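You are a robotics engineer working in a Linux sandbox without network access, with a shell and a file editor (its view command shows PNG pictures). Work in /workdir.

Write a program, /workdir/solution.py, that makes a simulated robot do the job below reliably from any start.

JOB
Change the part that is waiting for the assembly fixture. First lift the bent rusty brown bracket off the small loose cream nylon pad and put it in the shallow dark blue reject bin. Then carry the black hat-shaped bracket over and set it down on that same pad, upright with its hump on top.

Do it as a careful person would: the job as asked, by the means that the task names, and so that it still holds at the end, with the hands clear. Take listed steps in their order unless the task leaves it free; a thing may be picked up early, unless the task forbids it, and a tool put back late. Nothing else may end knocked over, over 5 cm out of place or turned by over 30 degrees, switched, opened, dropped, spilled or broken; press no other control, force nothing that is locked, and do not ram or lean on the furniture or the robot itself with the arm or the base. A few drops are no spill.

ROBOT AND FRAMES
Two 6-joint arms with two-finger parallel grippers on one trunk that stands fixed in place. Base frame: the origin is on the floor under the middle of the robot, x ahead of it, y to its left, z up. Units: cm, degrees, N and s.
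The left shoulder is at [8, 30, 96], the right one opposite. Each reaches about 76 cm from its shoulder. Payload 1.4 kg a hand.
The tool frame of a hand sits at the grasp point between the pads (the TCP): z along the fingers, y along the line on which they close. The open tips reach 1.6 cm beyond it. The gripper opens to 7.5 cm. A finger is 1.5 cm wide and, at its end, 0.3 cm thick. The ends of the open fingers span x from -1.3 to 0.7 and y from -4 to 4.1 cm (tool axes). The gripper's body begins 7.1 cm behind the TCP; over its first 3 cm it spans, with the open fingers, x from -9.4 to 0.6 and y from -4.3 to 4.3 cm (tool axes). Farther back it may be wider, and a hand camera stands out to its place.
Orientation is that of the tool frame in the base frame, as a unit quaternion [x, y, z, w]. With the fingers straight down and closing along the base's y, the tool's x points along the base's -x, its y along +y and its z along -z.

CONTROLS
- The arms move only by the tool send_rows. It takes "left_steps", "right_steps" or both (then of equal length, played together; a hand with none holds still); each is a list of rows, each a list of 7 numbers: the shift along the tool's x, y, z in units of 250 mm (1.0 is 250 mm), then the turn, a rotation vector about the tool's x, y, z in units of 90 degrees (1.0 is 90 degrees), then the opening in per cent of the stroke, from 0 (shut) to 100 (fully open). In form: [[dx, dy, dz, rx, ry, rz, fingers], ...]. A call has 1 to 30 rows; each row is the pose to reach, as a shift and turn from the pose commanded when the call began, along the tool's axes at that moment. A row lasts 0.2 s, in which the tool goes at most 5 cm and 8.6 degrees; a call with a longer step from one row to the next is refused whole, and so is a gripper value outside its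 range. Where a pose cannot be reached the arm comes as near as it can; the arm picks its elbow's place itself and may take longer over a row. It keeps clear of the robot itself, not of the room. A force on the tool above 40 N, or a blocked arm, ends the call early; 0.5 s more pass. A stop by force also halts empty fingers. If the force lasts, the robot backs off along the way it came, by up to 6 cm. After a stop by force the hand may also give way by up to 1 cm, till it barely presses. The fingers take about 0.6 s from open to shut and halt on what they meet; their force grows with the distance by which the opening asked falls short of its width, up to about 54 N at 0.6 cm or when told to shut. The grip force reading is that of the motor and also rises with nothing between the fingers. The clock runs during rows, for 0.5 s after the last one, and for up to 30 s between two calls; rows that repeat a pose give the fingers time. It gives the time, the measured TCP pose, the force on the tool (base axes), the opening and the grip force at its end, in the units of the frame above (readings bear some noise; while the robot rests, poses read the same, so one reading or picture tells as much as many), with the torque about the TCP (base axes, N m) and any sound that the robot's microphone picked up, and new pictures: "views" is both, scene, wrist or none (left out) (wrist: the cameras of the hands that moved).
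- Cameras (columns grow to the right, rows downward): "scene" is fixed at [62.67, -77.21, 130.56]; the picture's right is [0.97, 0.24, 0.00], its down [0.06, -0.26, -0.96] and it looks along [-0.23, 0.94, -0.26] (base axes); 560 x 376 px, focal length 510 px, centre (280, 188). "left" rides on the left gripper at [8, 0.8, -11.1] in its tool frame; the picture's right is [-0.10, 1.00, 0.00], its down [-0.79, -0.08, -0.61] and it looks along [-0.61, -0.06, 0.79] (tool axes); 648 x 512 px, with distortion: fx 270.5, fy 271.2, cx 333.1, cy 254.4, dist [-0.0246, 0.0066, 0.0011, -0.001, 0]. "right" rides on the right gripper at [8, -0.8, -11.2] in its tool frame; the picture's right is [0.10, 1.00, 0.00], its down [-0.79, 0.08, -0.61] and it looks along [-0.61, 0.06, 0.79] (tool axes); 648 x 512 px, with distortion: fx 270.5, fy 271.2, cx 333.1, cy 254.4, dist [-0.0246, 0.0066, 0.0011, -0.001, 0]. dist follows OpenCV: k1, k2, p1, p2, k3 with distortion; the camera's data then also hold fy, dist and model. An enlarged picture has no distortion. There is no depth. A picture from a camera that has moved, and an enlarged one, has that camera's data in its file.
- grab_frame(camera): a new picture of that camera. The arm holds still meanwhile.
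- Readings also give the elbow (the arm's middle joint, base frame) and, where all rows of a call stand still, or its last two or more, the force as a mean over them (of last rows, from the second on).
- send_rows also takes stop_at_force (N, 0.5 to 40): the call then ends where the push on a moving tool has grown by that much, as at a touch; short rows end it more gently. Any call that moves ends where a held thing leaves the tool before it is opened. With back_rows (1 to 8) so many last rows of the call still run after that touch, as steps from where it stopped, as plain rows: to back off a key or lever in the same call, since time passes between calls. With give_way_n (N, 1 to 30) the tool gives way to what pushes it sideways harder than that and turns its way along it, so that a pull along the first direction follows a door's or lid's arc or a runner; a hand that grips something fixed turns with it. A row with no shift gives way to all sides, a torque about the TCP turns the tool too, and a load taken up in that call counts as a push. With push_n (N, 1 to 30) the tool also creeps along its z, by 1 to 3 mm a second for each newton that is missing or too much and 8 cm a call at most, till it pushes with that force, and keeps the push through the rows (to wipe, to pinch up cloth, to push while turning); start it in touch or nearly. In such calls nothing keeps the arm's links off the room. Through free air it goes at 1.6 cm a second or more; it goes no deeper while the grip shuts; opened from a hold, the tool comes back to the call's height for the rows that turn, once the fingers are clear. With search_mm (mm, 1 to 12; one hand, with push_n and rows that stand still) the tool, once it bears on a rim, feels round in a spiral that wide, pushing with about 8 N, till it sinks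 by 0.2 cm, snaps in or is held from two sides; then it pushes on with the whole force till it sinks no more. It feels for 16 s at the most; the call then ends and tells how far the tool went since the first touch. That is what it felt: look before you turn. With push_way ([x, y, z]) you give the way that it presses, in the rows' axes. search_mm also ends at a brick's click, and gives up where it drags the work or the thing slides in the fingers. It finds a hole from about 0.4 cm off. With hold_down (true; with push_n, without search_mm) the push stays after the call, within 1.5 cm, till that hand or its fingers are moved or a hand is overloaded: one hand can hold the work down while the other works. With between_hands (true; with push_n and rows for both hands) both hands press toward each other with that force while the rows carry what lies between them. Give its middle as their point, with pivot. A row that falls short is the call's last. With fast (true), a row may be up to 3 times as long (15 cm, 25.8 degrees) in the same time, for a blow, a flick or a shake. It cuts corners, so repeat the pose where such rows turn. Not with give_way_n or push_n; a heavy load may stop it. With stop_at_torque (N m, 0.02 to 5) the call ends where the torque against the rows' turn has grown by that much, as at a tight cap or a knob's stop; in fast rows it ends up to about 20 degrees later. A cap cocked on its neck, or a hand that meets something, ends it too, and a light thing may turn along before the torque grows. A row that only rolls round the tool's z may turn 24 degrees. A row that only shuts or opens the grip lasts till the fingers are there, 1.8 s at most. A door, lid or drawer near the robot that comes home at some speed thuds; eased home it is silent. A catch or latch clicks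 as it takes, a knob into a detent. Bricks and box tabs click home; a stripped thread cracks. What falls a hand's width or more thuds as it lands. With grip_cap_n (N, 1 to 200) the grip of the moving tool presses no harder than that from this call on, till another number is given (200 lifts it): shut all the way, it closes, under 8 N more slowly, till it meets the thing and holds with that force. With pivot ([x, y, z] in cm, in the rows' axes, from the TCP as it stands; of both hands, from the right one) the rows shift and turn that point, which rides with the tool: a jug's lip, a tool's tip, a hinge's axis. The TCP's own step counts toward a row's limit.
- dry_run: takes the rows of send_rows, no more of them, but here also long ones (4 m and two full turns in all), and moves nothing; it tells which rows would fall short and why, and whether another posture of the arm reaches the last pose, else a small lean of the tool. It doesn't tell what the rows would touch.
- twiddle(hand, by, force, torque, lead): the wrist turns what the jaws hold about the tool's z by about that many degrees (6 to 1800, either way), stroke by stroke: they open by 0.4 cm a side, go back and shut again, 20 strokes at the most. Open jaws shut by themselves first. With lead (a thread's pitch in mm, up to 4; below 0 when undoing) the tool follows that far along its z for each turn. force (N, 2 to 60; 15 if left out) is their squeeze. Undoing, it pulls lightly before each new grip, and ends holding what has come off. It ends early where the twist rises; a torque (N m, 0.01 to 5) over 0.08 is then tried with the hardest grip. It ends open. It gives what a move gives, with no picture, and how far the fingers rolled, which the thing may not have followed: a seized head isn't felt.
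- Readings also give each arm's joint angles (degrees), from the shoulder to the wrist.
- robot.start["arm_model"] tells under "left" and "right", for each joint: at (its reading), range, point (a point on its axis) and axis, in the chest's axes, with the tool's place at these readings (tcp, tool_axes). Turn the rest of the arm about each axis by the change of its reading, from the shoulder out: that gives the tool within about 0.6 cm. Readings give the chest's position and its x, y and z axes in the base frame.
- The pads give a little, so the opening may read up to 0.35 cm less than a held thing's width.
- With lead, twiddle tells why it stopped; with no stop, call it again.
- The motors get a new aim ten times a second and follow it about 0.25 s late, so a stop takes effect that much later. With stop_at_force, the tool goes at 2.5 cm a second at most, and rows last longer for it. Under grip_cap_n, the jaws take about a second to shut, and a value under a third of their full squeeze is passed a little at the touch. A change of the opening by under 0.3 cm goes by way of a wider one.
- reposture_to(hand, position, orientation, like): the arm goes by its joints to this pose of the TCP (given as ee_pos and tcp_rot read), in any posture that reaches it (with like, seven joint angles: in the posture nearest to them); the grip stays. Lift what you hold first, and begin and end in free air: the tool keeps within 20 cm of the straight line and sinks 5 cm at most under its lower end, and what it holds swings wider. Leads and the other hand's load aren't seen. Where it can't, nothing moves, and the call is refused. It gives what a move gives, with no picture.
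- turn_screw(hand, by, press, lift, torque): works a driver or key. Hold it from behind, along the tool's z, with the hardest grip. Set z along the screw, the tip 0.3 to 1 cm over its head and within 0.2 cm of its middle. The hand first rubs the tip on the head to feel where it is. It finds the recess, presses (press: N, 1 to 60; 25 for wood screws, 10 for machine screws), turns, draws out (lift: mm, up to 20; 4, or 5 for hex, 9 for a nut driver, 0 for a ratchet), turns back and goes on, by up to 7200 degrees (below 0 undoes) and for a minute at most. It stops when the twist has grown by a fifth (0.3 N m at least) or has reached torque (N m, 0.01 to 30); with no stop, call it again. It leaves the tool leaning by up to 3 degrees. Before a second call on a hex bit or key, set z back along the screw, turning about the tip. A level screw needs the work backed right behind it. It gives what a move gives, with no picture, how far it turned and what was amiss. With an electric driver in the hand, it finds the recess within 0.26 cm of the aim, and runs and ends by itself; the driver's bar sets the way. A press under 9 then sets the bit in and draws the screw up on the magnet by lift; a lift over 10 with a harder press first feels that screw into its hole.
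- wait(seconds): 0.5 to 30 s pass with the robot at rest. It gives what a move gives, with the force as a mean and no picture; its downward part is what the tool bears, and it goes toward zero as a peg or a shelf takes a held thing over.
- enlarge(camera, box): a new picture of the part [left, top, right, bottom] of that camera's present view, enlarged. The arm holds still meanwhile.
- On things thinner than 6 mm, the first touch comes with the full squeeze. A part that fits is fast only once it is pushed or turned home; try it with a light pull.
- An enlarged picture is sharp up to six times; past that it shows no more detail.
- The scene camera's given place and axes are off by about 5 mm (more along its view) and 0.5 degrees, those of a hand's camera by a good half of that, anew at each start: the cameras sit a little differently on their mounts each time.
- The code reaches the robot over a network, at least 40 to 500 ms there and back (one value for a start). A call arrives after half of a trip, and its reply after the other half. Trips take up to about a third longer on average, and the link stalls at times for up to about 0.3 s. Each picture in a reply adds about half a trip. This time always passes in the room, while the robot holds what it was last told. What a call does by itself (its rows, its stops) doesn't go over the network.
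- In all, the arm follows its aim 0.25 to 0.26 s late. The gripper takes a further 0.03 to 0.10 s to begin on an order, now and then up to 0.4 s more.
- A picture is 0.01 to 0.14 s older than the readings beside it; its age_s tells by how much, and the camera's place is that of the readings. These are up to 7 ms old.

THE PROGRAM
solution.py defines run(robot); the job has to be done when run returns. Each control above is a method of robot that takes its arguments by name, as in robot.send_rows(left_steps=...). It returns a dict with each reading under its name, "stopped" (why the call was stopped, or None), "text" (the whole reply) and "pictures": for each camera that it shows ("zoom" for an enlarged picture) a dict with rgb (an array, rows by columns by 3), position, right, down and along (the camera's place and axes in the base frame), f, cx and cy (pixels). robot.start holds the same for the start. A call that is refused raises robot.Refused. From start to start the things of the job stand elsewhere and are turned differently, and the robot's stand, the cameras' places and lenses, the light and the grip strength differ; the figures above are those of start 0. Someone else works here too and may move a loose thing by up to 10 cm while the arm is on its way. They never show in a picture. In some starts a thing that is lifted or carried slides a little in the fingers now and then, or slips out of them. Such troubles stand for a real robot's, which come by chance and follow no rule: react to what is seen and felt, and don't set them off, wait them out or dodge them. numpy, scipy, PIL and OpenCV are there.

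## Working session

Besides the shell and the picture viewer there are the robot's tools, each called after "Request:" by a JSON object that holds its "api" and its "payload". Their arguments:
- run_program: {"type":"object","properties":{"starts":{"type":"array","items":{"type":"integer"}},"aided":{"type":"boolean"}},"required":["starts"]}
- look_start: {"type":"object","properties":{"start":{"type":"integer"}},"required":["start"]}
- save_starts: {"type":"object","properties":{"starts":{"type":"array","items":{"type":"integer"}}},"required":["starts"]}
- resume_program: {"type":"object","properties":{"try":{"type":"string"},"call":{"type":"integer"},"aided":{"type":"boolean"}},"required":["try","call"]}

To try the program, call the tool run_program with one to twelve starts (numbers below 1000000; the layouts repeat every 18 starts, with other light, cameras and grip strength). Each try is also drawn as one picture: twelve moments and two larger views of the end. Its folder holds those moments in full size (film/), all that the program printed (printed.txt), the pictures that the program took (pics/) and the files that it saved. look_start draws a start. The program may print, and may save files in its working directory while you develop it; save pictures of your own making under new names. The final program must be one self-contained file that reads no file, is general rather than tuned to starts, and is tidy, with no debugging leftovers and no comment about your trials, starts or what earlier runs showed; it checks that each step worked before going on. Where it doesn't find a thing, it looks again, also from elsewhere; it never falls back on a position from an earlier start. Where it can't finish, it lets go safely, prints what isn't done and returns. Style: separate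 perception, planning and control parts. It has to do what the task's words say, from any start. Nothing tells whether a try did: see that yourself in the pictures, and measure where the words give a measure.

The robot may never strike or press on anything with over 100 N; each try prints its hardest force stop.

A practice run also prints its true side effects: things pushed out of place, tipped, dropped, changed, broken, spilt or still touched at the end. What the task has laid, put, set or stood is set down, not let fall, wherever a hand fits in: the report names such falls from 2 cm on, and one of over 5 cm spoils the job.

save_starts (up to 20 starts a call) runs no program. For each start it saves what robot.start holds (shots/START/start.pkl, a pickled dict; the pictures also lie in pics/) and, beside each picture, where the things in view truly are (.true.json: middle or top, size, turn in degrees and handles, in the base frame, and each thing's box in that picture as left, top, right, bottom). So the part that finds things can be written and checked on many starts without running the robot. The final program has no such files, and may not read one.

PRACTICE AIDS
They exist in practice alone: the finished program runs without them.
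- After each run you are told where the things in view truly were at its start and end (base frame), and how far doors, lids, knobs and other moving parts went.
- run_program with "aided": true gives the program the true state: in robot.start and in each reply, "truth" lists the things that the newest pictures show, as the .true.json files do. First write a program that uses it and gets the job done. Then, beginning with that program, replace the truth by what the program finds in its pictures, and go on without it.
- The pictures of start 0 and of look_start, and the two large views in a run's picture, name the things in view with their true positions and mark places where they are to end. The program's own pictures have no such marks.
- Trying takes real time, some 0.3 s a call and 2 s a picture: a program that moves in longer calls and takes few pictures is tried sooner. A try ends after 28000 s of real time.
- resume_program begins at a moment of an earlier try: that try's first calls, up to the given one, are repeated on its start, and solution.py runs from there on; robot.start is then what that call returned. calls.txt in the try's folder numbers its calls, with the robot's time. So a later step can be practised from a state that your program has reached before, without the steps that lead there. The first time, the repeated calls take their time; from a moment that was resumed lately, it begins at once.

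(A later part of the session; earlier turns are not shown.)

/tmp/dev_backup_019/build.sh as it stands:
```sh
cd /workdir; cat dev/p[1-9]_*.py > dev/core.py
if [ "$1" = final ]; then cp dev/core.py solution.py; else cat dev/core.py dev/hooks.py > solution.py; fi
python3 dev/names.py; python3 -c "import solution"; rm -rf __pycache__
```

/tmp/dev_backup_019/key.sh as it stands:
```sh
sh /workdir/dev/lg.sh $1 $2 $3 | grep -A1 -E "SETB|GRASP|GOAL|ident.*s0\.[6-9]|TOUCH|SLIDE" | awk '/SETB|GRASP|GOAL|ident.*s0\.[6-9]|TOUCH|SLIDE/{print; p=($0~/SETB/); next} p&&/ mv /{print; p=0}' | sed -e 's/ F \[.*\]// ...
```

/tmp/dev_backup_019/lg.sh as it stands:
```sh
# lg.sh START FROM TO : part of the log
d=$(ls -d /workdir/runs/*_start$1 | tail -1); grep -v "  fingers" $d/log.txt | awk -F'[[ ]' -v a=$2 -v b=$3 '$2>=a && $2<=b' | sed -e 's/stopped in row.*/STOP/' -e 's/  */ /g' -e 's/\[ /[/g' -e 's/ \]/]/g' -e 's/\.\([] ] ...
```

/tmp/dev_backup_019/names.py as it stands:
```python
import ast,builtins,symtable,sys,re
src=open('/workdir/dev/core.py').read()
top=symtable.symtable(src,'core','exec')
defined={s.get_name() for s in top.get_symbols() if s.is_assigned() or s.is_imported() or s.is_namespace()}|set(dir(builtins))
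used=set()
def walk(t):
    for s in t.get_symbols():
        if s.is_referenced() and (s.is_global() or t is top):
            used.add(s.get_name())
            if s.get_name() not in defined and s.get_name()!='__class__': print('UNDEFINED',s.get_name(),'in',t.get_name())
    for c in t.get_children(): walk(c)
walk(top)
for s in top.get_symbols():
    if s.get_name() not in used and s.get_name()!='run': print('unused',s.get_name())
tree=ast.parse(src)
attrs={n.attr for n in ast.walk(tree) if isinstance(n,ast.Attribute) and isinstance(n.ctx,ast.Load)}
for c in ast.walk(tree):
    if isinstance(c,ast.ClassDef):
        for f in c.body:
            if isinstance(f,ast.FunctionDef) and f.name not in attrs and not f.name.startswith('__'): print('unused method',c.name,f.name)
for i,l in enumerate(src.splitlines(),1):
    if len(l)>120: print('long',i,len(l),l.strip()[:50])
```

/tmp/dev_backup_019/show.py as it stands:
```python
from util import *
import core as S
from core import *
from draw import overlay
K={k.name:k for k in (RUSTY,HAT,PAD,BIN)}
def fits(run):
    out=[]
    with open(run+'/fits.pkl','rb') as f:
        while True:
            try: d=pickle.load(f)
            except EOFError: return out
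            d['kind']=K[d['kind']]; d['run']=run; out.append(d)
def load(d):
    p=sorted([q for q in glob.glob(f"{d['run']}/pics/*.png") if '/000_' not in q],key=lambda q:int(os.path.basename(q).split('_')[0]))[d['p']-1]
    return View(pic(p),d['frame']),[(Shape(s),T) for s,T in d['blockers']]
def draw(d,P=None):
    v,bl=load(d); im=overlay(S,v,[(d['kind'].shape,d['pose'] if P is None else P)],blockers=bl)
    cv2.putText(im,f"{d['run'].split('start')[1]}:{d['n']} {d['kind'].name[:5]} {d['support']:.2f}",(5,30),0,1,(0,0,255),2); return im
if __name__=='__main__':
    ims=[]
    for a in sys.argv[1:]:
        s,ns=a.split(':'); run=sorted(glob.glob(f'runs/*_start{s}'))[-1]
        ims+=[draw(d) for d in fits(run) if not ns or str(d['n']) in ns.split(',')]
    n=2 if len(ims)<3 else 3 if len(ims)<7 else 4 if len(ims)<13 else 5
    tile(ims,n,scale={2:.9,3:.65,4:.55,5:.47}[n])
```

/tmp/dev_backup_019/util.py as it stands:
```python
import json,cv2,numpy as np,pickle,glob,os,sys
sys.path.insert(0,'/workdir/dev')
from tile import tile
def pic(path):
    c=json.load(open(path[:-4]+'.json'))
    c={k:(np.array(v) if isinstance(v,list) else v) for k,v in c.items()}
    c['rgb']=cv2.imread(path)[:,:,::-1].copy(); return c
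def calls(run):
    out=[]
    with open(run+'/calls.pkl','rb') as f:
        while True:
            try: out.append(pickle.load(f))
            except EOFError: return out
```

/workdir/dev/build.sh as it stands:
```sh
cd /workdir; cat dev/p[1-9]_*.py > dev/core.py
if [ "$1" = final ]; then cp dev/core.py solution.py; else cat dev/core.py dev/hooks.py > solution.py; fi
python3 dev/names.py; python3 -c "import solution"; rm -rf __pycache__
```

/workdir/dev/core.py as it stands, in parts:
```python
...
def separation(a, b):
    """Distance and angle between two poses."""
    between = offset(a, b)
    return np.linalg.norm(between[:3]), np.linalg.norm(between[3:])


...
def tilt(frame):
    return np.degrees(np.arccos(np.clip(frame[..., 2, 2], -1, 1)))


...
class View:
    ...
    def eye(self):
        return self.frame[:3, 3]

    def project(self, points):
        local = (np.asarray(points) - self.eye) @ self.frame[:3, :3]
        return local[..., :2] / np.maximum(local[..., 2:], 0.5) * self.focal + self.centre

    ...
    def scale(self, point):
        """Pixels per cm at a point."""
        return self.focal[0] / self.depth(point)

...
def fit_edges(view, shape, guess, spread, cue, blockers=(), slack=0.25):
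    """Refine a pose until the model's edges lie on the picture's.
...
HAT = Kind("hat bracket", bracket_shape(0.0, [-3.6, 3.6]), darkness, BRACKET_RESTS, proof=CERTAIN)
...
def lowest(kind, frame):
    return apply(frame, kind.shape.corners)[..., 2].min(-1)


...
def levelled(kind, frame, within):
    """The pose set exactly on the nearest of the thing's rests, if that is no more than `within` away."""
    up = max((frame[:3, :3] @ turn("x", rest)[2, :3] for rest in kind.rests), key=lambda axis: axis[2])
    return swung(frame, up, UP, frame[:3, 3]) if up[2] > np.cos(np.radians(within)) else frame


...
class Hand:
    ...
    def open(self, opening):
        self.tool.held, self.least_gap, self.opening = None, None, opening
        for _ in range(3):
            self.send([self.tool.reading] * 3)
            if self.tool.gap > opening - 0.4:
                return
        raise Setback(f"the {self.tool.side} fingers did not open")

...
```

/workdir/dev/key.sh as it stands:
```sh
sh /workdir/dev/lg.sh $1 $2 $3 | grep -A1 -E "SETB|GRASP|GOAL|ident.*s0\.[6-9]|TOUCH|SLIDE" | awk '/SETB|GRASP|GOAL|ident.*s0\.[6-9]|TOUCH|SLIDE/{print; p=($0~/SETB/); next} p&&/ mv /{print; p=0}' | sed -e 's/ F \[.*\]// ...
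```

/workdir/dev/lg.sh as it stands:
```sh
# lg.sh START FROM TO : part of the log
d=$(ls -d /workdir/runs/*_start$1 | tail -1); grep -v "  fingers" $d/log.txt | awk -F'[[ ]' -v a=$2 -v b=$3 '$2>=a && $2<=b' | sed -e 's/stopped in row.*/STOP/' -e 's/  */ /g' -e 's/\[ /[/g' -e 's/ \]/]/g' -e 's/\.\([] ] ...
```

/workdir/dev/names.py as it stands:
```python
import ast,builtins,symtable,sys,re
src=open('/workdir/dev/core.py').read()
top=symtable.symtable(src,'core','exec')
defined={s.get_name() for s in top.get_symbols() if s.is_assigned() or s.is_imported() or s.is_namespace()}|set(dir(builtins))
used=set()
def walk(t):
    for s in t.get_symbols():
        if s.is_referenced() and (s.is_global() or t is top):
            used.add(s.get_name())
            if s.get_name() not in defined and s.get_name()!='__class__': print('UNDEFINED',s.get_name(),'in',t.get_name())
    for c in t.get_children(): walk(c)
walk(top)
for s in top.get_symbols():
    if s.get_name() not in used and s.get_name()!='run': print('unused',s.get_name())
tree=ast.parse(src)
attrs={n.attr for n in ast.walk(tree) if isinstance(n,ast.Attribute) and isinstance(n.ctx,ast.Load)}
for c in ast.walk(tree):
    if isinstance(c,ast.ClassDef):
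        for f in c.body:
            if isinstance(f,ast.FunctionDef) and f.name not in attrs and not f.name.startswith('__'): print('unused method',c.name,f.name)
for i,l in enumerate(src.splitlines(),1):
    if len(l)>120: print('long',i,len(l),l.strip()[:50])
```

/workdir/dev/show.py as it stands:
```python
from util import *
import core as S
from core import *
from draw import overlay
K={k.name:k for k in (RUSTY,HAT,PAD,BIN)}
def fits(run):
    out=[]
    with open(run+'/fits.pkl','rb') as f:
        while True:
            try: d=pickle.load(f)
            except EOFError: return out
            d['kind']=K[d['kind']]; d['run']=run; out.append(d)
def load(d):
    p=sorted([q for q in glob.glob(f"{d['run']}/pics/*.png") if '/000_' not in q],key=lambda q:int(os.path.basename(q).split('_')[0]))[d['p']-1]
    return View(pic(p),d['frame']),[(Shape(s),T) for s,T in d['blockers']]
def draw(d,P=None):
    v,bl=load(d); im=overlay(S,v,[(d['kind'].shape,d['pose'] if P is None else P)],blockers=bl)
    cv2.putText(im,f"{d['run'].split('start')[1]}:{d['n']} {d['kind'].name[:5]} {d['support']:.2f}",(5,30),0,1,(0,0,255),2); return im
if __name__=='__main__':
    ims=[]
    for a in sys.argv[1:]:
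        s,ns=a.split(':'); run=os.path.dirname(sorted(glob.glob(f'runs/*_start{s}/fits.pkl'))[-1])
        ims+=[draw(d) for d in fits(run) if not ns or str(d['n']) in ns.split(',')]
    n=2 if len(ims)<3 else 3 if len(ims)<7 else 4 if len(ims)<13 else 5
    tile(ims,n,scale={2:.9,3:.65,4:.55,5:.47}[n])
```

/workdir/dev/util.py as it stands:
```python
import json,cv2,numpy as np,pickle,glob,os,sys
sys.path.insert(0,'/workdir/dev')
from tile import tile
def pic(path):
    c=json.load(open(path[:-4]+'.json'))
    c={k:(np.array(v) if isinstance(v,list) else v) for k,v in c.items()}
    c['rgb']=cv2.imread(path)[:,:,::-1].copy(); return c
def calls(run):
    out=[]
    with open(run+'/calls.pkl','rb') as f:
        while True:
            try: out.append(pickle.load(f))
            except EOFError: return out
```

Request:
{"api": "run_program", "payload": {"starts": [268,270,266,264]}}

```text
start 268: the program ran to its end; ended at 239 s after 141 calls; force stops 0; side effects: none; picture: runs/035_start268/film.png
truly, at the start (base frame, cm): bent rusty bracket middle [53.0, -7.2, 91.9], turned -90.0 degrees; blue reject bin middle [43.4, 24.4, 95.0], turned 8.0 degrees; black hat bracket middle [36.3, -19.8, 91.1], turned -14.0 degrees; spare nylon rest pad middle [53.0, -7.4, 90.7], turned -90.0 degrees; fixture clamp switch middle [63.3, -49.0, 98.8], turned to 0.0 degrees (shut 0.0, open 90.0)
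truly, at the end (base frame, cm): bent rusty bracket middle [44.2, 20.0, 91.5], turned -82.0 degrees; blue reject bin middle [43.4, 24.4, 95.0], turned 8.0 degrees; black hat bracket middle [45.7, -0.9, 91.1], turned 31.0 degrees; spare nylon rest pad middle [52.7, -7.8, 90.7], turned -90.0 degrees; fixture clamp switch middle [63.3, -49.0, 98.8], turned to 0.0 degrees (shut 0.0, open 90.0)
truly, parts that move: fixture clamp switch turns from 0 (shut) to 90 (open) degrees: 0 at the start, 0 to 0 on the way, 0 at the end; main switch turns from 0 (shut) to 90 (open) degrees: 90 at the start, 90 to 90 on the way, 90 at the end; far clamp switch turns from 0 (shut) to 90 (open) degrees: 90 at the start, 90 to 90 on the way, 90 at the end; reset button slides from 0 (shut) to 4 (open) mm: -0 at the start, -0 to -0 on the way, -0 at the end; front right clamp arm turns from 0 (shut) to 115 (open) degrees: 115 at the start, 115 to 115 on the way, 115 at the end
Looking again: the pad is not where it was.
Not done: the hat bracket is not on the pad (no camera finds the pad).

start 270: the program ran to its end; ended at 61 s after 20 calls; force stops 0; side effects: none; picture: runs/035_start270/film.png
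truly, at the start (base frame, cm): bent rusty bracket middle [58.0, 14.8, 91.9], turned -90.0 degrees; blue reject bin middle [48.7, 49.7, 95.0], turned -25.0 degrees; black hat bracket middle [54.2, -9.8, 91.1], turned 64.0 degrees; spare nylon rest pad middle [58.0, 14.6, 90.7], turned -90.0 degrees
truly, at the end (base frame, cm): bent rusty bracket middle [58.0, 14.8, 91.9], turned -90.0 degrees; blue reject bin middle [48.7, 49.7, 95.0], turned -25.0 degrees; black hat bracket middle [54.2, -9.8, 91.1], turned 64.0 degrees; spare nylon rest pad middle [58.0, 14.6, 90.7], turned -90.0 degrees
Not done: the rusty bracket is not in the reject bin and the hat bracket is not on the pad (no camera finds the hat bracket).

start 266: the program ran to its end; ended at 52 s after 20 calls; force stops 0; side effects: none; picture: runs/035_start266/film.png
truly, at the start (base frame, cm): bent rusty bracket middle [53.0, 5.0, 91.9], turned -90.0 degrees; blue reject bin middle [46.8, 42.8, 95.0], turned -169.0 degrees; black hat bracket middle [42.7, -10.8, 91.1], turned 177.0 degrees; spare nylon rest pad middle [53.0, 4.8, 90.7], turned -90.0 degrees
truly, at the end (base frame, cm): bent rusty bracket middle [53.0, 5.0, 91.9], turned -90.0 degrees; blue reject bin middle [46.8, 42.8, 95.0], turned -169.0 degrees; black hat bracket middle [42.7, -10.8, 91.1], turned 177.0 degrees; spare nylon rest pad middle [53.0, 4.8, 90.7], turned -90.0 degrees
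truly, parts that move: far clamp switch turns from 0 (shut) to 90 (open) degrees: 90 at the start, 90 to 90 on the way, 90 at the end; reset button slides from 0 (shut) to 4 (open) mm: -0 at the start, -0 to -0 on the way, -0 at the end; emergency stop button slides from 0 (shut) to 8 (open) mm: 0 at the start, 0 to 0 on the way, 0 at the end; front right clamp arm turns from 0 (shut) to 115 (open) degrees: 115 at the start, 115 to 115 on the way, 115 at the end; front left clamp arm turns from 0 (shut) to 115 (open) degrees: 115 at the start, 115 to 115 on the way, 115 at the end
Not done: the rusty bracket is not in the reject bin and the hat bracket is not on the pad (no camera finds the reject bin).

start 264: the program ran to its end; ended at 54 s after 17 calls; force stops 0; side effects: none; picture: runs/035_start264/film.png
truly, at the start (base frame, cm): bent rusty bracket middle [53.0, -21.1, 91.9], turned -90.0 degrees; blue reject bin middle [46.7, 8.5, 95.0], turned 8.0 degrees; black hat bracket middle [42.3, -43.7, 91.1], turned -27.0 degrees; spare nylon rest pad middle [53.0, -21.3, 90.7], turned -90.0 degrees; fixture clamp switch middle [63.3, -49.0, 98.8], turned to 0.0 degrees (shut 0.0, open 90.0)
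truly, at the end (base frame, cm): bent rusty bracket middle [53.0, -21.1, 91.9], turned -90.0 degrees; blue reject bin middle [46.7, 8.5, 95.0], turned 8.0 degrees; black hat bracket middle [42.3, -43.7, 91.1], turned -27.0 degrees; spare nylon rest pad middle [53.0, -21.3, 90.7], turned -90.0 degrees; fixture clamp switch middle [63.3, -49.0, 98.8], turned to 0.0 degrees (shut 0.0, open 90.0)
truly, parts that move: fixture clamp switch turns from 0 (shut) to 90 (open) degrees: 0 at the start, 0 to 0 on the way, 0 at the end; emergency stop button slides from 0 (shut) to 8 (open) mm: 0 at the start, 0 to 0 on the way, 0 at the end; front right clamp arm turns from 0 (shut) to 115 (open) degrees: 115 at the start, 115 to 115 on the way, 115 at the end
Not done: the rusty bracket is not in the reject bin and the hat bracket is not on the pad (no camera finds the rusty bracket).
```

```bash
cd /workdir && sh dev/build.sh
```

```text
(no output)
```

Request:
{"api": "run_program", "payload": {"starts": [300,301,302,303,304,305,308,309,311,313,315,316]}}

```text
start 300: the program ran to its end; ended at 185 s after 119 calls; force stops 0; side effects: none; picture: runs/036_start300/film.png
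truly, at the start (base frame, cm): bent rusty bracket middle [53.0, -21.1, 91.9], turned -90.0 degrees; blue reject bin middle [46.7, 8.5, 95.0], turned 8.0 degrees; black hat bracket middle [42.3, -43.7, 91.1], turned -27.0 degrees; spare nylon rest pad middle [53.0, -21.3, 90.7], turned -90.0 degrees; fixture clamp switch middle [63.3, -49.0, 98.8], turned to 0.0 degrees (shut 0.0, open 90.0)
truly, at the end (base frame, cm): blue reject bin middle [46.7, 8.5, 95.0], turned 8.0 degrees; black hat bracket middle [53.4, -20.8, 92.5], turned -20.0 degrees; spare nylon rest pad middle [52.9, -21.3, 90.7], turned -90.0 degrees; fixture clamp switch middle [63.3, -49.0, 98.8], turned to 0.0 degrees (shut 0.0, open 90.0)
truly, parts that move: fixture clamp switch turns from 0 (shut) to 90 (open) degrees: 0 at the start, 0 to 0 on the way, 0 at the end; main switch turns from 0 (shut) to 90 (open) degrees: 90 at the start, 90 to 90 on the way, 90 at the end; front right clamp arm turns from 0 (shut) to 115 (open) degrees: 115 at the start, 115 to 115 on the way, 115 at the end; emergency stop button slides from 0 (shut) to 8 (open) mm: 0 at the start, 0 to 0 on the way, 0 at the end; gun test button slides from 0 (shut) to 4 (open) mm: -0 at the start, -0 to -0 on the way, -0 at the end; reset button slides from 0 (shut) to 4 (open) mm: -0 at the start, -0 to -0 on the way, -0 at the end; far clamp switch turns from 0 (shut) to 90 (open) degrees: 90 at the start, 90 to 90 on the way, 90 at the end
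Done: the rusty bracket is in the reject bin and the hat bracket stands on the pad.

start 301: the program ran to its end; ended at 360 s after 188 calls; force stops 0; side effects: none; picture: runs/036_start301/film.png
truly, at the start (base frame, cm): bent rusty bracket middle [63.0, -7.7, 91.9], turned -90.0 degrees; blue reject bin middle [52.9, 30.2, 95.0], turned 16.0 degrees; black hat bracket middle [52.2, -9.5, 91.1], turned -53.0 degrees; spare nylon rest pad middle [63.0, -7.9, 90.7], turned -90.0 degrees
truly, at the end (base frame, cm): bent rusty bracket middle [55.5, 26.6, 91.5], turned -56.0 degrees; blue reject bin middle [52.9, 30.2, 95.0], turned 16.0 degrees; black hat bracket middle [62.6, -8.5, 92.5], turned -51.0 degrees; spare nylon rest pad middle [63.0, -8.1, 90.7], turned -90.0 degrees
truly, parts that move: front left clamp arm turns from 0 (shut) to 115 (open) degrees: 115 at the start, 115 to 115 on the way, 115 at the end; fixture clamp switch turns from 0 (shut) to 90 (open) degrees: 0 at the start, 0 to 0 on the way, 0 at the end; main switch turns from 0 (shut) to 90 (open) degrees: 90 at the start, 90 to 90 on the way, 90 at the end; gun test button slides from 0 (shut) to 4 (open) mm: -0 at the start, -0 to -0 on the way, -0 at the end; far clamp switch turns from 0 (shut) to 90 (open) degrees: 90 at the start, 90 to 90 on the way, 90 at the end
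Looking again: the hat bracket has slipped.
Done: the rusty bracket is in the reject bin and the hat bracket stands on the pad.

start 302: the program ran to its end; ended at 190 s after 114 calls; force stops 0; side effects: none; picture: runs/036_start302/film.png
truly, at the start (base frame, cm): bent rusty bracket middle [53.0, 5.0, 91.9], turned -90.0 degrees; blue reject bin middle [46.8, 42.8, 95.0], turned -169.0 degrees; black hat bracket middle [42.7, -10.8, 91.1], turned 177.0 degrees; spare nylon rest pad middle [53.0, 4.8, 90.7], turned -90.0 degrees; gun test button middle [63.3, -59.0, 98.3], slid to -0.0 (shut 0.0, open 0.4)
truly, at the end (base frame, cm): bent rusty bracket middle [46.7, 38.4, 91.5], turned -79.0 degrees; blue reject bin middle [46.8, 42.8, 95.0], turned -169.0 degrees; black hat bracket middle [53.1, 5.1, 92.5], turned -148.0 degrees; spare nylon rest pad middle [53.0, 4.9, 90.7], turned -90.0 degrees; fixture clamp switch middle [63.3, -49.0, 98.8], turned to 0.0 degrees (shut 0.0, open 90.0)
truly, parts that move: gun test button slides from 0 (shut) to 4 (open) mm: -0 at the start, -0 to -0 on the way, -0 at the end; front left clamp arm turns from 0 (shut) to 115 (open) degrees: 115 at the start, 115 to 115 on the way, 115 at the end; fixture clamp switch turns from 0 (shut) to 90 (open) degrees: 0 at the start, 0 to 0 on the way, 0 at the end
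Done: the rusty bracket is in the reject bin and the hat bracket stands on the pad.

start 303: the program ran to its end; ended at 221 s after 132 calls; force stops 0; side effects: none; picture: runs/036_start303/film.png
truly, at the start (base frame, cm): bent rusty bracket middle [58.0, 1.6, 91.9], turned -90.0 degrees; blue reject bin middle [46.9, 26.8, 95.0], turned -171.0 degrees; black hat bracket middle [53.2, -24.9, 91.1], turned 83.0 degrees; spare nylon rest pad middle [58.0, 1.4, 90.7], turned -90.0 degrees
truly, at the end (base frame, cm): bent rusty bracket middle [49.1, 22.8, 91.5], turned -63.0 degrees; blue reject bin middle [46.9, 26.8, 95.0], turned -171.0 degrees; black hat bracket middle [58.2, 1.1, 92.5], turned 29.0 degrees; spare nylon rest pad middle [58.0, 1.2, 90.7], turned -90.0 degrees
truly, parts that move: fixture clamp switch turns from 0 (shut) to 90 (open) degrees: 0 at the start, 0 to 0 on the way, 0 at the end; main switch turns from 0 (shut) to 90 (open) degrees: 90 at the start, 90 to 90 on the way, 90 at the end; front left clamp arm turns from 0 (shut) to 115 (open) degrees: 115 at the start, 115 to 115 on the way, 115 at the end; front right clamp arm turns from 0 (shut) to 115 (open) degrees: 115 at the start, 115 to 115 on the way, 115 at the end
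Done: the rusty bracket is in the reject bin and the hat bracket stands on the pad.

start 304: the program ran to its end; ended at 225 s after 122 calls; force stops 0; side effects: none; picture: runs/036_start304/film.png
truly, at the start (base frame, cm): bent rusty bracket middle [53.0, -7.2, 91.9], turned -90.0 degrees; blue reject bin middle [43.4, 24.4, 95.0], turned 8.0 degrees; black hat bracket middle [36.3, -19.8, 91.1], turned -14.0 degrees; spare nylon rest pad middle [53.0, -7.4, 90.7], turned -90.0 degrees; fixture clamp switch middle [63.3, -49.0, 98.8], turned to 0.0 degrees (shut 0.0, open 90.0)
truly, at the end (base frame, cm): bent rusty bracket middle [43.9, 20.1, 91.5], turned -101.0 degrees; blue reject bin middle [43.4, 24.4, 95.0], turned 8.0 degrees; black hat bracket middle [52.9, -7.2, 92.5], turned -27.0 degrees; spare nylon rest pad middle [53.0, -7.4, 90.7], turned -90.0 degrees; fixture clamp switch middle [63.3, -49.0, 98.8], turned to 0.0 degrees (shut 0.0, open 90.0)
truly, parts that move: fixture clamp switch turns from 0 (shut) to 90 (open) degrees: 0 at the start, 0 to 0 on the way, 0 at the end
Done: the rusty bracket is in the reject bin and the hat bracket stands on the pad.

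start 305: the program ran to its end; ended at 198 s after 117 calls; force stops 0; side effects: none; picture: runs/036_start305/film.png
truly, at the start (base frame, cm): bent rusty bracket middle [68.0, -16.6, 91.9], turned -90.0 degrees; blue reject bin middle [57.8, 16.2, 95.0], turned 178.0 degrees; black hat bracket middle [59.8, -30.9, 91.1], turned 113.0 degrees; spare nylon rest pad middle [68.0, -16.8, 90.7], turned -90.0 degrees
truly, at the end (base frame, cm): bent rusty bracket middle [62.1, 19.1, 91.5], turned -78.0 degrees; blue reject bin middle [60.1, 23.2, 95.0], turned 176.0 degrees; black hat bracket middle [68.0, -16.7, 92.5], turned -152.0 degrees; spare nylon rest pad middle [68.0, -16.7, 90.7], turned -89.0 degrees
truly, parts that move: front left clamp arm turns from 0 (shut) to 115 (open) degrees: 115 at the start, 115 to 115 on the way, 115 at the end; fixture clamp switch turns from 0 (shut) to 90 (open) degrees: 0 at the start, 0 to 0 on the way, 0 at the end; gun test button slides from 0 (shut) to 4 (open) mm: -0 at the start, -0 to -0 on the way, -0 at the end; far clamp switch turns from 0 (shut) to 90 (open) degrees: 90 at the start, 90 to 90 on the way, 90 at the end; front right clamp arm turns from 0 (shut) to 115 (open) degrees: 115 at the start, 115 to 115 on the way, 115 at the end
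Done: the rusty bracket is in the reject bin and the hat bracket stands on the pad.

start 308: the program ran to its end; ended at 239 s after 120 calls; force stops 0; side effects: none; picture: runs/036_start308/film.png
truly, at the start (base frame, cm): bent rusty bracket middle [63.0, -13.3, 91.9], turned -90.0 degrees; blue reject bin middle [52.7, 15.2, 95.0], turned -11.0 degrees; black hat bracket middle [50.6, -19.0, 91.1], turned 58.0 degrees; spare nylon rest pad middle [63.0, -13.5, 90.7], turned -90.0 degrees
truly, at the end (base frame, cm): blue reject bin middle [52.7, 15.2, 95.0], turned -11.0 degrees; black hat bracket middle [62.7, -13.3, 92.5], turned 34.0 degrees; spare nylon rest pad middle [63.0, -13.4, 90.7], turned -90.0 degrees
truly, parts that move: front left clamp arm turns from 0 (shut) to 115 (open) degrees: 115 at the start, 115 to 115 on the way, 115 at the end
Done: the rusty bracket is in the reject bin and the hat bracket stands on the pad.

start 309: the program ran to its end; ended at 428 s after 247 calls; force stops 0; side effects: none; picture: runs/036_start309/film.png
truly, at the start (base frame, cm): bent rusty bracket middle [68.0, -16.9, 91.9], turned -90.0 degrees; blue reject bin middle [60.6, 13.2, 95.0], turned -9.0 degrees; black hat bracket middle [58.2, -23.9, 91.1], turned -89.0 degrees; spare nylon rest pad middle [68.0, -17.1, 90.7], turned -90.0 degrees
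truly, at the end (base frame, cm): bent rusty bracket middle [60.5, 8.4, 91.5], turned -79.0 degrees; blue reject bin middle [60.6, 13.2, 95.0], turned -9.0 degrees; black hat bracket middle [67.8, -17.4, 92.5], turned -44.0 degrees; spare nylon rest pad middle [67.9, -17.1, 90.7], turned -90.0 degrees
truly, parts that move: front left clamp arm turns from 0 (shut) to 115 (open) degrees: 115 at the start, 115 to 115 on the way, 115 at the end
Looking again: the rusty bracket has slipped.
Looking again: the fingers did not close on the hat bracket.
Looking again: the hat bracket is not where it was.
Looking again: the right hand did not get through (it fell short).
Looking again: the hat bracket has slipped.
Done: the rusty bracket is in the reject bin and the hat bracket stands on the pad.

start 311: the program ran to its end; ended at 208 s after 115 calls; force stops 0; side effects: none; picture: runs/036_start311/film.png
truly, at the start (base frame, cm): bent rusty bracket middle [53.0, -7.3, 91.9], turned -90.0 degrees; blue reject bin middle [47.5, 17.0, 95.0], turned 7.0 degrees; black hat bracket middle [41.9, -16.5, 91.1], turned -96.0 degrees; spare nylon rest pad middle [53.0, -7.5, 90.7], turned -90.0 degrees; fixture clamp switch middle [63.3, -49.0, 98.8], turned to 0.0 degrees (shut 0.0, open 90.0); gun test button middle [63.3, -59.0, 98.3], slid to -0.0 (shut 0.0, open 0.4)
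truly, at the end (base frame, cm): blue reject bin middle [47.5, 17.0, 95.0], turned 7.0 degrees; black hat bracket middle [53.3, -7.4, 92.5], turned -141.0 degrees; spare nylon rest pad middle [52.9, -7.8, 90.7], turned -89.0 degrees; fixture clamp switch middle [63.3, -49.0, 98.8], turned to 0.0 degrees (shut 0.0, open 90.0)
truly, parts that move: fixture clamp switch turns from 0 (shut) to 90 (open) degrees: 0 at the start, 0 to 0 on the way, 0 at the end; gun test button slides from 0 (shut) to 4 (open) mm: -0 at the start, -0 to -0 on the way, -0 at the end; main switch turns from 0 (shut) to 90 (open) degrees: 90 at the start, 90 to 90 on the way, 90 at the end; reset button slides from 0 (shut) to 4 (open) mm: -0 at the start, -0 to -0 on the way, -0 at the end; front right clamp arm turns from 0 (shut) to 115 (open) degrees: 115 at the start, 115 to 115 on the way, 115 at the end; emergency stop button slides from 0 (shut) to 8 (open) mm: 0 at the start, 0 to 0 on the way, 0 at the end; far clamp switch turns from 0 (shut) to 90 (open) degrees: 90 at the start, 90 to 90 on the way, 90 at the end; front left clamp arm turns from 0 (shut) to 115 (open) degrees: 115 at the start, 115 to 115 on the way, 115 at the end
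Done: the rusty bracket is in the reject bin and the hat bracket stands on the pad.

start 313: the program ran to its end; ended at 238 s after 129 calls; force stops 0; side effects: none; picture: runs/036_start313/film.png
truly, at the start (base frame, cm): bent rusty bracket middle [58.0, -9.5, 91.9], turned -90.0 degrees; blue reject bin middle [51.8, 15.2, 95.0], turned -132.0 degrees; black hat bracket middle [50.6, -31.3, 91.1], turned -157.0 degrees; spare nylon rest pad middle [58.0, -9.7, 90.7], turned -90.0 degrees
truly, at the end (base frame, cm): bent rusty bracket middle [55.4, 12.2, 91.5], turned -59.0 degrees; blue reject bin middle [51.8, 15.2, 95.0], turned -132.0 degrees; black hat bracket middle [58.4, -9.5, 92.5], turned -139.0 degrees; spare nylon rest pad middle [57.9, -9.9, 90.7], turned -90.0 degrees
truly, parts that move: fixture clamp switch turns from 0 (shut) to 90 (open) degrees: 0 at the start, 0 to 0 on the way, 0 at the end; main switch turns from 0 (shut) to 90 (open) degrees: 90 at the start, 90 to 90 on the way, 90 at the end; far clamp switch turns from 0 (shut) to 90 (open) degrees: 90 at the start, 90 to 90 on the way, 90 at the end; front right clamp arm turns from 0 (shut) to 115 (open) degrees: 115 at the start, 115 to 115 on the way, 115 at the end; front left clamp arm turns from 0 (shut) to 115 (open) degrees: 115 at the start, 115 to 115 on the way, 115 at the end
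Done: the rusty bracket is in the reject bin and the hat bracket stands on the pad.

start 315: the program ran to its end; ended at 390 s after 185 calls; force stops 0; side effects: none; picture: runs/036_start315/film.png
truly, at the start (base frame, cm): bent rusty bracket middle [63.0, -4.4, 91.9], turned -90.0 degrees; blue reject bin middle [50.3, 35.3, 95.0], turned -179.0 degrees; black hat bracket middle [64.7, -27.5, 91.1], turned 0.0 degrees; spare nylon rest pad middle [63.0, -4.6, 90.7], turned -90.0 degrees; fixture clamp switch middle [73.3, -39.0, 98.8], turned to 0.0 degrees (shut 0.0, open 90.0)
truly, at the end (base frame, cm): bent rusty bracket middle [51.7, 31.1, 91.5], turned -71.0 degrees; blue reject bin middle [50.3, 35.3, 95.0], turned -179.0 degrees; black hat bracket middle [62.9, -4.4, 92.5], turned 32.0 degrees; spare nylon rest pad middle [62.9, -4.3, 90.7], turned -89.0 degrees
truly, parts that move: fixture clamp switch turns from 0 (shut) to 90 (open) degrees: 0 at the start, 0 to 0 on the way, 0 at the end; main switch turns from 0 (shut) to 90 (open) degrees: 90 at the start, 90 to 90 on the way, 90 at the end; front right clamp arm turns from 0 (shut) to 115 (open) degrees: 115 at the start, 115 to 115 on the way, 115 at the end; gun test button slides from 0 (shut) to 4 (open) mm: -0 at the start, -0 to -0 on the way, -0 at the end; far clamp switch turns from 0 (shut) to 90 (open) degrees: 90 at the start, 90 to 90 on the way, 90 at the end; reset button slides from 0 (shut) to 4 (open) mm: -0 at the start, -0 to -0 on the way, -0 at the end; emergency stop button slides from 0 (shut) to 8 (open) mm: 0 at the start, 0 to 0 on the way, 0 at the end; air valve lever turns from 0 (shut) to 90 (open) degrees: 90 at the start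, 90 to 90 on the way, 90 at the end
Looking again: the rusty bracket is not where it was.
Looking again: the rusty bracket has slipped.
Done: the rusty bracket is in the reject bin and the hat bracket stands on the pad.

start 316: the program ran to its end; ended at 165 s after 112 calls; force stops 0; side effects: none; picture: runs/036_start316/film.png
truly, at the start (base frame, cm): bent rusty bracket middle [53.0, 9.4, 91.9], turned -90.0 degrees; blue reject bin middle [45.8, 34.4, 95.0], turned -7.0 degrees; black hat bracket middle [41.1, -3.8, 91.1], turned -79.0 degrees; spare nylon rest pad middle [53.0, 9.2, 90.7], turned -90.0 degrees; fixture clamp switch middle [63.3, -49.0, 98.8], turned to 0.0 degrees (shut 0.0, open 90.0)
truly, at the end (base frame, cm): bent rusty bracket middle [46.2, 33.7, 91.5], turned -97.0 degrees; blue reject bin middle [45.8, 34.4, 95.0], turned -7.0 degrees; black hat bracket middle [53.3, 9.7, 92.5], turned 36.0 degrees; spare nylon rest pad middle [52.9, 9.4, 90.7], turned -90.0 degrees; fixture clamp switch middle [63.3, -49.0, 98.8], turned to 0.0 degrees (shut 0.0, open 90.0)
truly, parts that move: fixture clamp switch turns from 0 (shut) to 90 (open) degrees: 0 at the start, 0 to 0 on the way, 0 at the end; front left clamp arm turns from 0 (shut) to 115 (open) degrees: 115 at the start, 115 to 115 on the way, 115 at the end
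Done: the rusty bracket is in the reject bin and the hat bracket stands on the pad.
```

```bash
cd /workdir && grep -E "reject bin \[" runs/036_start305/log.txt | grep -v GOAL | cut -c1-110; grep -m2 -n "GRASP" runs/036_start305/log.txt | cut -c1-80; sh dev/key.sh 309 100 400 | grep -v GOAL | cut -c1-110
```

```text
[6 10s]    identify reject bin [58.8 16.3 95.4] y-2 t1 s0.87 v0.88 
[48 85s]    track reject bin [58.7 22.4 94.5] y-5 t0 s0.77 v0.78 d[-0.2  6.1 -0.9] [ 0.  1. -3.]
[48 85s]    identify reject bin [61.  23.3 95.3] y-5 t1 s0.89 v0.74 
[65 107s]    track reject bin [61.  24.1 95. ] y-5 t1 s0.77 v0.38 d[ 0.   0.8 -0. ] [ 1.  1. -0.]
8:[11 10s] GRASP rusty bracket right [ 68.  -16.2  93.1] h-0 r-11 l48 op6.2 c0.0
14:[15 28s] GRASP rusty bracket right [ 68.  -16.2  93.1] h-0 r-11 l48 op6.2 c0.
[110 184s] TOUCH True above -0.94 leeway 2.5 load [60.6 9.2 91.4] y-79 t15
[116 200s] GRASP hat right [57 -23.5 92.3] h1 r0 l48 op6.2 c0.0 sp11.7 rm2.1
[130 222s] SETBACK the fingers did not close on the hat
[131 227s] mv r 20 [57 -23.1 104] h3 r-1 l53 err [-0.2 -0.1 -1.2] 2 gap 6.19 
[137 232s] identify hat [45.7 -19.7 87.9] y95 t159 s0.72 v0.62 
[138 232s] identify hat [58.2 -23.2 91.8] y91 t3 s0.81 v1.00 
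[139 232s] GRASP hat right [57.4 -23.2 92.3] h1 r0 l48 op6.2 c0.0 sp10.4 rm2.1
[143 244s] SETBACK the hat is not where it was
[144 248s] mv r 11 [57.4 -23.2 104] h2 r-0 l48 err [0 -0 -0.2] 0 gap 6.39 
[149 252s] identify hat [45.7 -19.2 88] y94 t164 s0.74 v0.64 
[150 252s] identify hat [60 -28.5 91.8] y92 t2 s0.78 v1.00 
[151 252s] identify hat [45.4 -13 88.6] y89 t17 s0.63 v0.98 
[152 252s] identify hat [77.9 4.8 92.7] y44 t7 s0.83 v0.66 
[156 270s] identify hat [58.9 -29.2 91.7] y90 t1 s0.62 v1.00 
[157 270s] identify hat [74.1 2 90.4] y111 t90 s0.64 v1.00 
[158 270s] identify hat [70.1 24.6 92.5] y79 t92 s0.68 v0.17 
[159 270s] identify hat [69.8 26.2 92.9] y103 t10 s0.69 v0.31 
[160 270s] identify hat [67.4 -3.3 91.9] y115 t5 s0.61 v0.91 
[164 291s] identify hat [59.6 -26.4 89] y101 t17 s0.94 v0.47 
[166 301s] GRASP hat right [58.6 -26.3 93.6] h11 r-16 l51 op6.2 c0.0 sp9.9 rm2.0
[170 307s] GRASP hat right [58.8 -30.5 93.6] h3 r-16 l51 op6.2 c0.0 sp11.1 rm2.0
[198 346s] SETBACK the right hand did not get through (it fell short)
[201 350s] SETBACK the hat has slipped
[201 350s] mv r 7 [66.9 -17.7 99.8] h44 r-1 l55 err [-0.1 -0.3 -0] 11 gap 3.98 STOP
[210 362s] identify hat [67.8 -15.9 92.4] y108 t13 s0.72 v1.00 
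[211 362s] identify hat [74 4.7 92.4] y99 t85 s0.85 v0.34 
[212 362s] identify hat [62.7 1 90.8] y178 t89 s0.81 v0.15 
[214 362s] GRASP hat right [66.9 -15.9 93.3] h18 r-13 l47 op6.2 c0.0 sp1.9 rm3.0
[218 380s] GRASP hat right [66.9 -15.9 93.3] h18 r-13 l47 op6.2 c0.0 sp1.7 rm3.0
[232 399s] SLIDE [0.03 -0.16 -0.02] [4 0 3] s0.61 gap 4.96 tip [0.12 0.03 -0.15]
[242 415s] TOUCH True above -0.36 leeway 0.9 load [68.2 -16.8 92.2] y132 t2
```

```bash
cd /workdir && sh dev/lg.sh 309 116 131 | cut -c1-115; sh dev/lg.sh 309 152 202 | grep -v ident | cut -c1-115; python3 dev/show.py 309:128,129,150,156,164,170,178,185,210,245
```

```text
[116 200s] mv l 27 [24.5 30 106] h-0 r0 l15 err [0.3 0.2 0.1] 1 gap 5.82 F [2 -2 3] 
[116 200s] GRASP hat right [57 -23.5 92.3] h1 r0 l48 op6.2 c0.0 sp11.7 rm2.1
[117 205s] mv r 20 [57 -23.5 105.2] h1 r0 l48 err [-0.4 -0.3 -0.1] 1 gap 6.34 F [-7 -2 -3] 
[118 207s] mv r 6 [57 -23.5 97.8] h1 r0 l48 err [0.4 0 0.6] 1 gap 6.34 F [0 0 2] 
[120 207s] track hat [57.7 -23.6 90.6] y91 t1 s0.88 v0.99 d[-0.1 -0.1 -0.5] [0 1 -0]
[120 207s] align r same drift [-0.8 0.3 0.7] twist [-2 -2 7]
[120 207s] GRASP hat right [57 -23.5 92.3] h1 r0 l48 op6.2 c0.0 sp11.7 rm2.1
[121 210s] mv r 7 [57 -23.5 96.8] h1 r-0 l50 err [0.1 0.1 0] 0 gap 6.34 F [-2 -1 2] 
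[122 212s] mv r 6 [57 -23.5 95.2] h1 r-0 l50 err [0.1 0 0.1] 0 gap 6.65 F [-4 -1 1] 
[123 212s] track hat [57.8 -23.6 91.1] y91 t0 s0.93 v0.99 d[0 -0 -0] [-0 -0 -0]
[123 212s] align r same drift [-0.7 0.3 0.7] twist [-2 -2 7]
[124 215s] mv r 9 [57 -23.5 92.3] h1 r-0 l50 err [0.2 0.1 0] 0 gap 6.3 F [-3 -1 -1] 
[125 217s] mv r 2 [57 -23.5 92.4] h1 r-0 l50 err [0.2 0.1 -0.1] 0 gap 6.6 F [1 -1 2] 
[126 218s] mv r 2 [57 -23.5 92.3] h1 r-0 l50 err [0.1 0 -0] 0 gap 6.17 F [2 0 0] 
[127 219s] mv r 2 [57 -23.5 92.2] h1 r-0 l50 err [0.1 0 -0.1] 0 gap 6.17 F [4 2 2] 
[128 219s] track hat [57.8 -23.9 91] y89 t3 s0.74 v0.98 d[-0 -0.4 -0.1] [-0 3 -2]
[128 219s] align r same drift [-0.8 0.6 0.7] twist [-3 -5 6]
[129 221s] mv r 5 [56.9 -23.2 92.1] h3 r-0 l53 err [0.1 0 0.1] 0 gap 5.89 F [5 2 1] 
[130 222s] mv r 3 [57.1 -23.2 92.2] h3 r-1 l53 err [-0 0 -0] 0 gap 6.18 F [3 0 0] 
[130 222s] SETBACK the fingers did not close on the hat
[131 227s] mv r 20 [57 -23.1 104] h3 r-1 l53 err [-0.2 -0.1 -1.2] 2 gap 6.19 F [0 -0 -1] 
[154 270s] mv r 18 [24.5 -30 105.9] h0 r-0 l15 err [0.5 -0.1 -0.1] 1 gap 6.39 F [0 2 2] 
[161 289s] mv l 24 [59.3 8.1 106.1] h-22 r-0 l48 err [-0.1 0.5 0.6] 1 gap 5.82 F [3 -2 4] 
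[162 291s] mv l 3 [59.3 8.1 105] h-22 r-0 l47 err [0.1 -0.1 0] 0 gap 5.82 F [1 -0 2] 
[166 301s] mv l 25 [24.5 30 105.1] h-0 r-0 l12 err [0.4 0.1 -0.1] 1 gap 5.82 F [2 -1 3] 
[166 301s] GRASP hat right [58.6 -26.3 93.6] h11 r-16 l51 op6.2 c0.0 sp9.9 rm2.0
[167 306s] mv r 20 [58.4 -24.7 105.8] h11 r-16 l51 err [-0.4 -0.1 0.2] 1 gap 6.39 F [-5 -2 -3] 
[168 307s] mv r 6 [58.4 -24.7 98.8] h11 r-16 l51 err [0.1 0 0.6] 1 gap 6.39 F [0 0 2] 
[170 307s] track hat [59.5 -28.8 91.4] y93 t2 s0.90 v0.88 d[-0.1 -2.4 -1] [16 3 -8]
[170 307s] align r SLID drift [-0.8 0.6 0.3] twist [8 -4 -7]
[170 307s] GRASP hat right [58.8 -30.5 93.6] h3 r-16 l51 op6.2 c0.0 sp11.1 rm2.0
[171 310s] mv r 6 [58.8 -29 98.9] h3 r-16 l51 err [0.1 0.1 -0.4] 1 gap 6.39 F [-5 1 -2] 
[173 310s] track hat [59.5 -31.1 91] y92 t16 s0.86 v1.00 d[-0.2 -0.2 -1.4] [0 -0 -1]
[173 310s] align r SLID drift [-0.8 0.6 1.7] twist [7 -5 -7]
[174 314s] mv r 11 [58.5 -30 96.3] h4 r-17 l52 err [0.2 0.1 0.6] 0 gap 6.25 F [0 1 2] 
[175 314s] track hat [59.2 -30.3 92] y92 t17 s0.87 v0.99 d[-0.3 0.8 -0.4] [-0 -0 -0]
[175 314s] align r SLID drift [-0.8 0.6 2.2] twist [7 -5 -7]
[176 316s] mv r 6 [58.3 -29.3 95.9] h4 r-16 l52 err [0.1 -0.3 -0.1] 0 gap 6.25 F [1 -1 1] 
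[177 318s] mv r 7 [58.3 -30 93.6] h4 r-16 l52 err [0.3 0.3 0.5] 1 gap 6.25 F [-0 1 2] 
[178 319s] mv r 3 [58.3 -29.9 93.7] h2 r-16 l52 err [0.1 0.2 0.2] 1 gap 6.25 F [2 0 3] 
[179 320s] mv r 2 [58.3 -29.9 93.6] h3 r-16 l52 err [0.1 0.1 0] 0 gap 6.25 F [2 -0 4] 
[180 321s] mv r 2 [58.3 -30 93.7] h3 r-16 l52 err [0.2 0.1 -0] 0 gap 6.25 F [3 1 2] 
[181 321s] track hat [59 -29.6 92.3] y90 t17 s0.82 v0.99 d[-0.2 0.7 -0.1] [-0 -0 -1]
[181 321s] align r SLID drift [-0.8 0.6 2.3] twist [7 -5 -7]
[182 323s] mv r 3 [58.1 -29.3 93.7] h0 r-16 l51 err [0.3 -0.3 0.1] 1 gap 6.25 F [-3 -2 1] 
[183 324s] mv r 3 [58.1 -29.4 93.6] h0 r-17 l52 err [0.2 -0.2 0.2] 1 gap 6.25 F [2 -0 3] 
[184 325s] mv r 2 [58.1 -29.4 93.6] h-0 r-17 l52 err [0.2 -0.1 0.1] 1 gap 6.25 F [5 -1 3] 
[185 326s] mv r 2 [58.1 -29.4 93.6] h-1 r-17 l53 err [0.1 0 0] 0 gap 6.25 F [5 -1 2] 
[186 326s] track hat [58.9 -29.3 92.5] y91 t16 s0.76 v0.98 d[-0 0.4 0] [-0 4 -0]
[186 326s] align r SLID drift [-0.8 0.6 2.2] twist [7 -9 -6]
[187 328s] mv r 5 [58.1 -29.3 93.5] h-2 r-17 l57 err [-0.1 0.1 0] 1 gap 5.08 F [1 0 2] 
[188 330s] mv r 7 [58 -29.2 96.9] h-2 r-17 l56 err [-1.3 -0.1 -3.1] 5 gap 5.08 F [-0 -0 -3] 
[189 332s] mv r 7 [58 -29.2 96.9] h-2 r-17 l56 err [-0.4 0 -0.4] 1 gap 5.08 F [1 -1 -2] 
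[190 332s] hold [-0.05 -0.11 0.17] [1 1 1] s0.64 gap 5.08 tip [0.11 0.2 -0.31]
[191 332s] GOAL pad [66.8 -16.3 93.6] h-29 r0 l54 [67.7 -16.9 92.5] y60 t0 c5.7 sp1.2 rm1.9
[191 332s] GOAL pad [66.8 -16.3 93.6] h-29 r0 l54 [67.7 -16.9 92.5] y60 t0 c5.7 sp1.2 rm1.9
[192 337s] mv r 11 [66.8 -16.3 97] h-29 r1 l55 err [0.4 -0.1 2.2] 2 gap 5.08 F [6 2 2] 
[193 338s] mv r 3 [66.8 -16.3 97] h-28 r6 l61 err [0 -0.1 -0.3] 0 gap 5.08 F [-13 -5 -4] 
[195 338s] hold [-0.06 0.09 -0.08] [-2 -0 -2] s0.65 gap 5.08 tip [0.03 0.17 -0.41]
[195 338s] track pad [66.5 -16.8 92.8] y4 t19 s0.70 v0.94 d[-1.2 0.2 2.1] [-18 -5 3]
[195 338s] GOAL pad [66.7 -17.4 93.5] h29 r-0 l53 [67.7 -16.9 92.5] y120 t0 c6.6 sp0.4 rm1.9
[196 341s] mv r 3 [66.6 -16.3 99.5] h-27 r8 l62 err [0.1 -0 -1.9] 2 gap 5.08 F [1 -1 -3] 
[197 345s] mv r 16 [66.7 -17.4 99.5] h28 r-2 l59 err [0 0.3 0.9] 2 gap 5.08 F [-4 0 -4] 
[198 346s] mv r 4 [66.7 -17.4 99.5] h28 r-2 l59 err [0 -0 1.7] 2 gap 5.08 F [-13 -1 -4] 
[198 346s] SETBACK the right hand did not get through (it fell short)
[200 346s] hold [0.01 0 -0.02] [-0 -0 -0] s0.65 gap 5.08 tip [0.02 0.15 -0.41]
[200 346s] track pad [70.1 -17.9 92.4] y-1 t17 s0.95 v1.00 d[2.4 -1 1.7] [-10 -14 -3]
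[200 346s] align r same drift [-1 -0 1] twist [-2 -1 5]
[200 346s] GOAL pad [66.9 -17.7 93.5] h44 r-0 l53 [67.7 -16.9 92.5] y136 t0 c4.6 sp2.6 rm1.9
[200 346s] GOAL pad [66.9 -17.7 93.5] h44 r-0 l53 [67.7 -16.9 92.5] y136 t0 c4.6 sp2.6 rm1.9
[201 350s] SETBACK the hat has slipped
[201 350s] mv r 7 [66.9 -17.7 99.8] h44 r-1 l55 err [-0.1 -0.3 -0] 11 gap 3.98 F [-4 -0 -1] STOP
[202 353s] mv r 15 [66.8 -18 99.8] h36 r7 l55 err [-0 -0.1 0.3] 0 gap 0.0 F [-4 0 -1] 
```

View /workdir/dev/t.png

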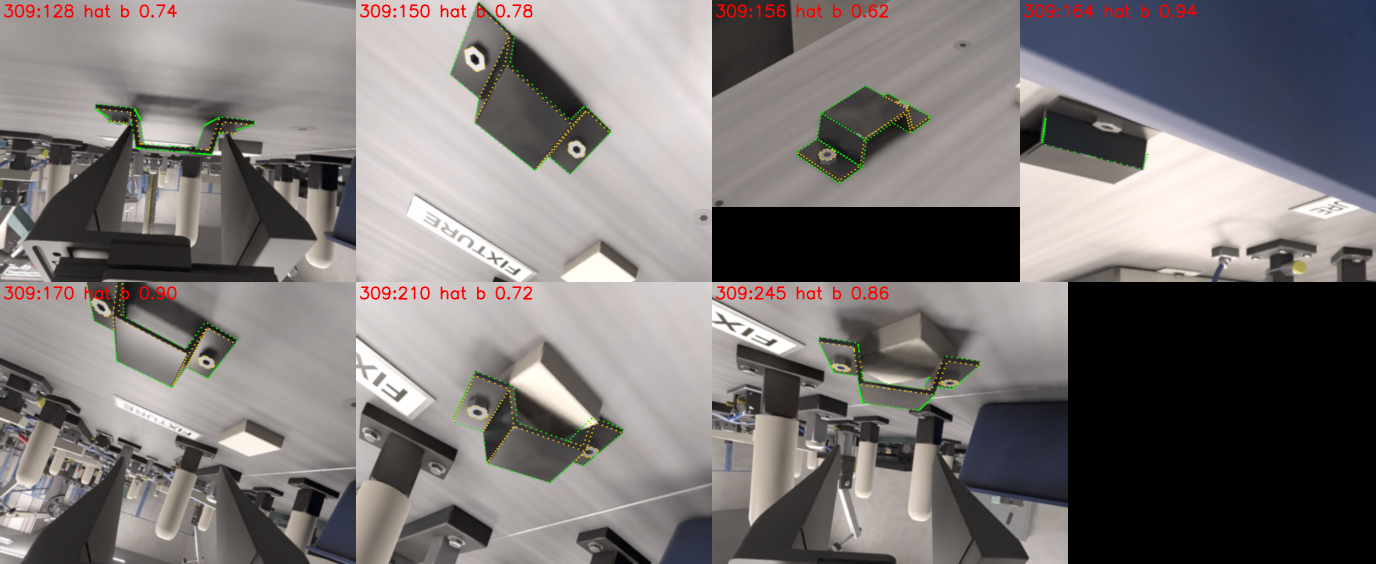

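```bash
cd /workdir && cat > dev/t22.py <<'E'
from show import *
from multiprocessing import Pool
def one(run):
    out=[]
    try: F=fits(run)
    except Exception: return out
    for i,d in enumerate(F):
        if d['name']!='identify' or d['kind'] is not HAT or d['support']<.55 or d['seen']<.3: continue
        try: v,bl=load(d)
        except Exception: continue
        f=fit_edges(v,HAT.shape,d['pose'],(1e-3,)*6,HAT.cue,bl,.05)
        if abs(f.support-d['support'])>.1: continue
        P=d['pose']; off=separation(P,levelled(HAT,P,90))[1]
        im=draw(d); c=v.project(P[:3,3]); r=int(8*v.scale(P[:3,3])); M=np.array([[64/r,0,64-c[0]*64/r],[0,64/r,64-c[1]*64/r]])
        out.append(dict(run=run,n=d['n'],scene=v.eye[2]>118,s=f.support,v=f.seen,d=f.detail,off=off,low=lowest(HAT,P)-90,pos=P[:2,3].round(),tilt=tilt(P),im=cv2.warpAffine(im,M,(128,128),flags=cv2.INTER_AREA)))
    return out
if __name__=='__main__':
    runs=[r for r in sorted(glob.glob('runs/0*')) if int(r[5:8])>=13]
    with Pool(2) as p: R=sum(p.map(one,runs),[])
    pickle.dump(R,open('/tmp/hats.pkl','wb')); print(len(R))
E
time python3 dev/t22.py && python3 - <<'E'
import pickle,numpy as np,cv2
R=pickle.load(open('/tmp/hats.pkl','rb'))
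for r in R: r['w']=r['s']*min(.4+.75*r['v'],1)
S=[r for r in R if .6<r['w']<.84 and abs(r['low'])<3.5]; S.sort(key=lambda r:-r['w']); print(len(S))
ims=[]
for i,r in enumerate(S[:96]):
    im=r['im'].copy(); cv2.putText(im,f"{i} w{r['w']*100:.0f} d{r['d']*100:.0f}",(2,12),0,.45,(0,0,255),1); cv2.putText(im,f"v{r['v']*100:.0f} o{r['off']:.0f} z{r['low']:.1f}",(2,124),0,.45,(255,0,0),1); ims.append(im)
ims+=[ims[0]*0]*(-len(ims)%12)
cv2.imwrite('dev/t.png',np.vstack([np.hstack(ims[i:i+12]) for i in range(0,len(ims),12)]))
E
```

```text
396
181
real	0m21.238s
user	0m35.968s
sys	0m1.346s
```

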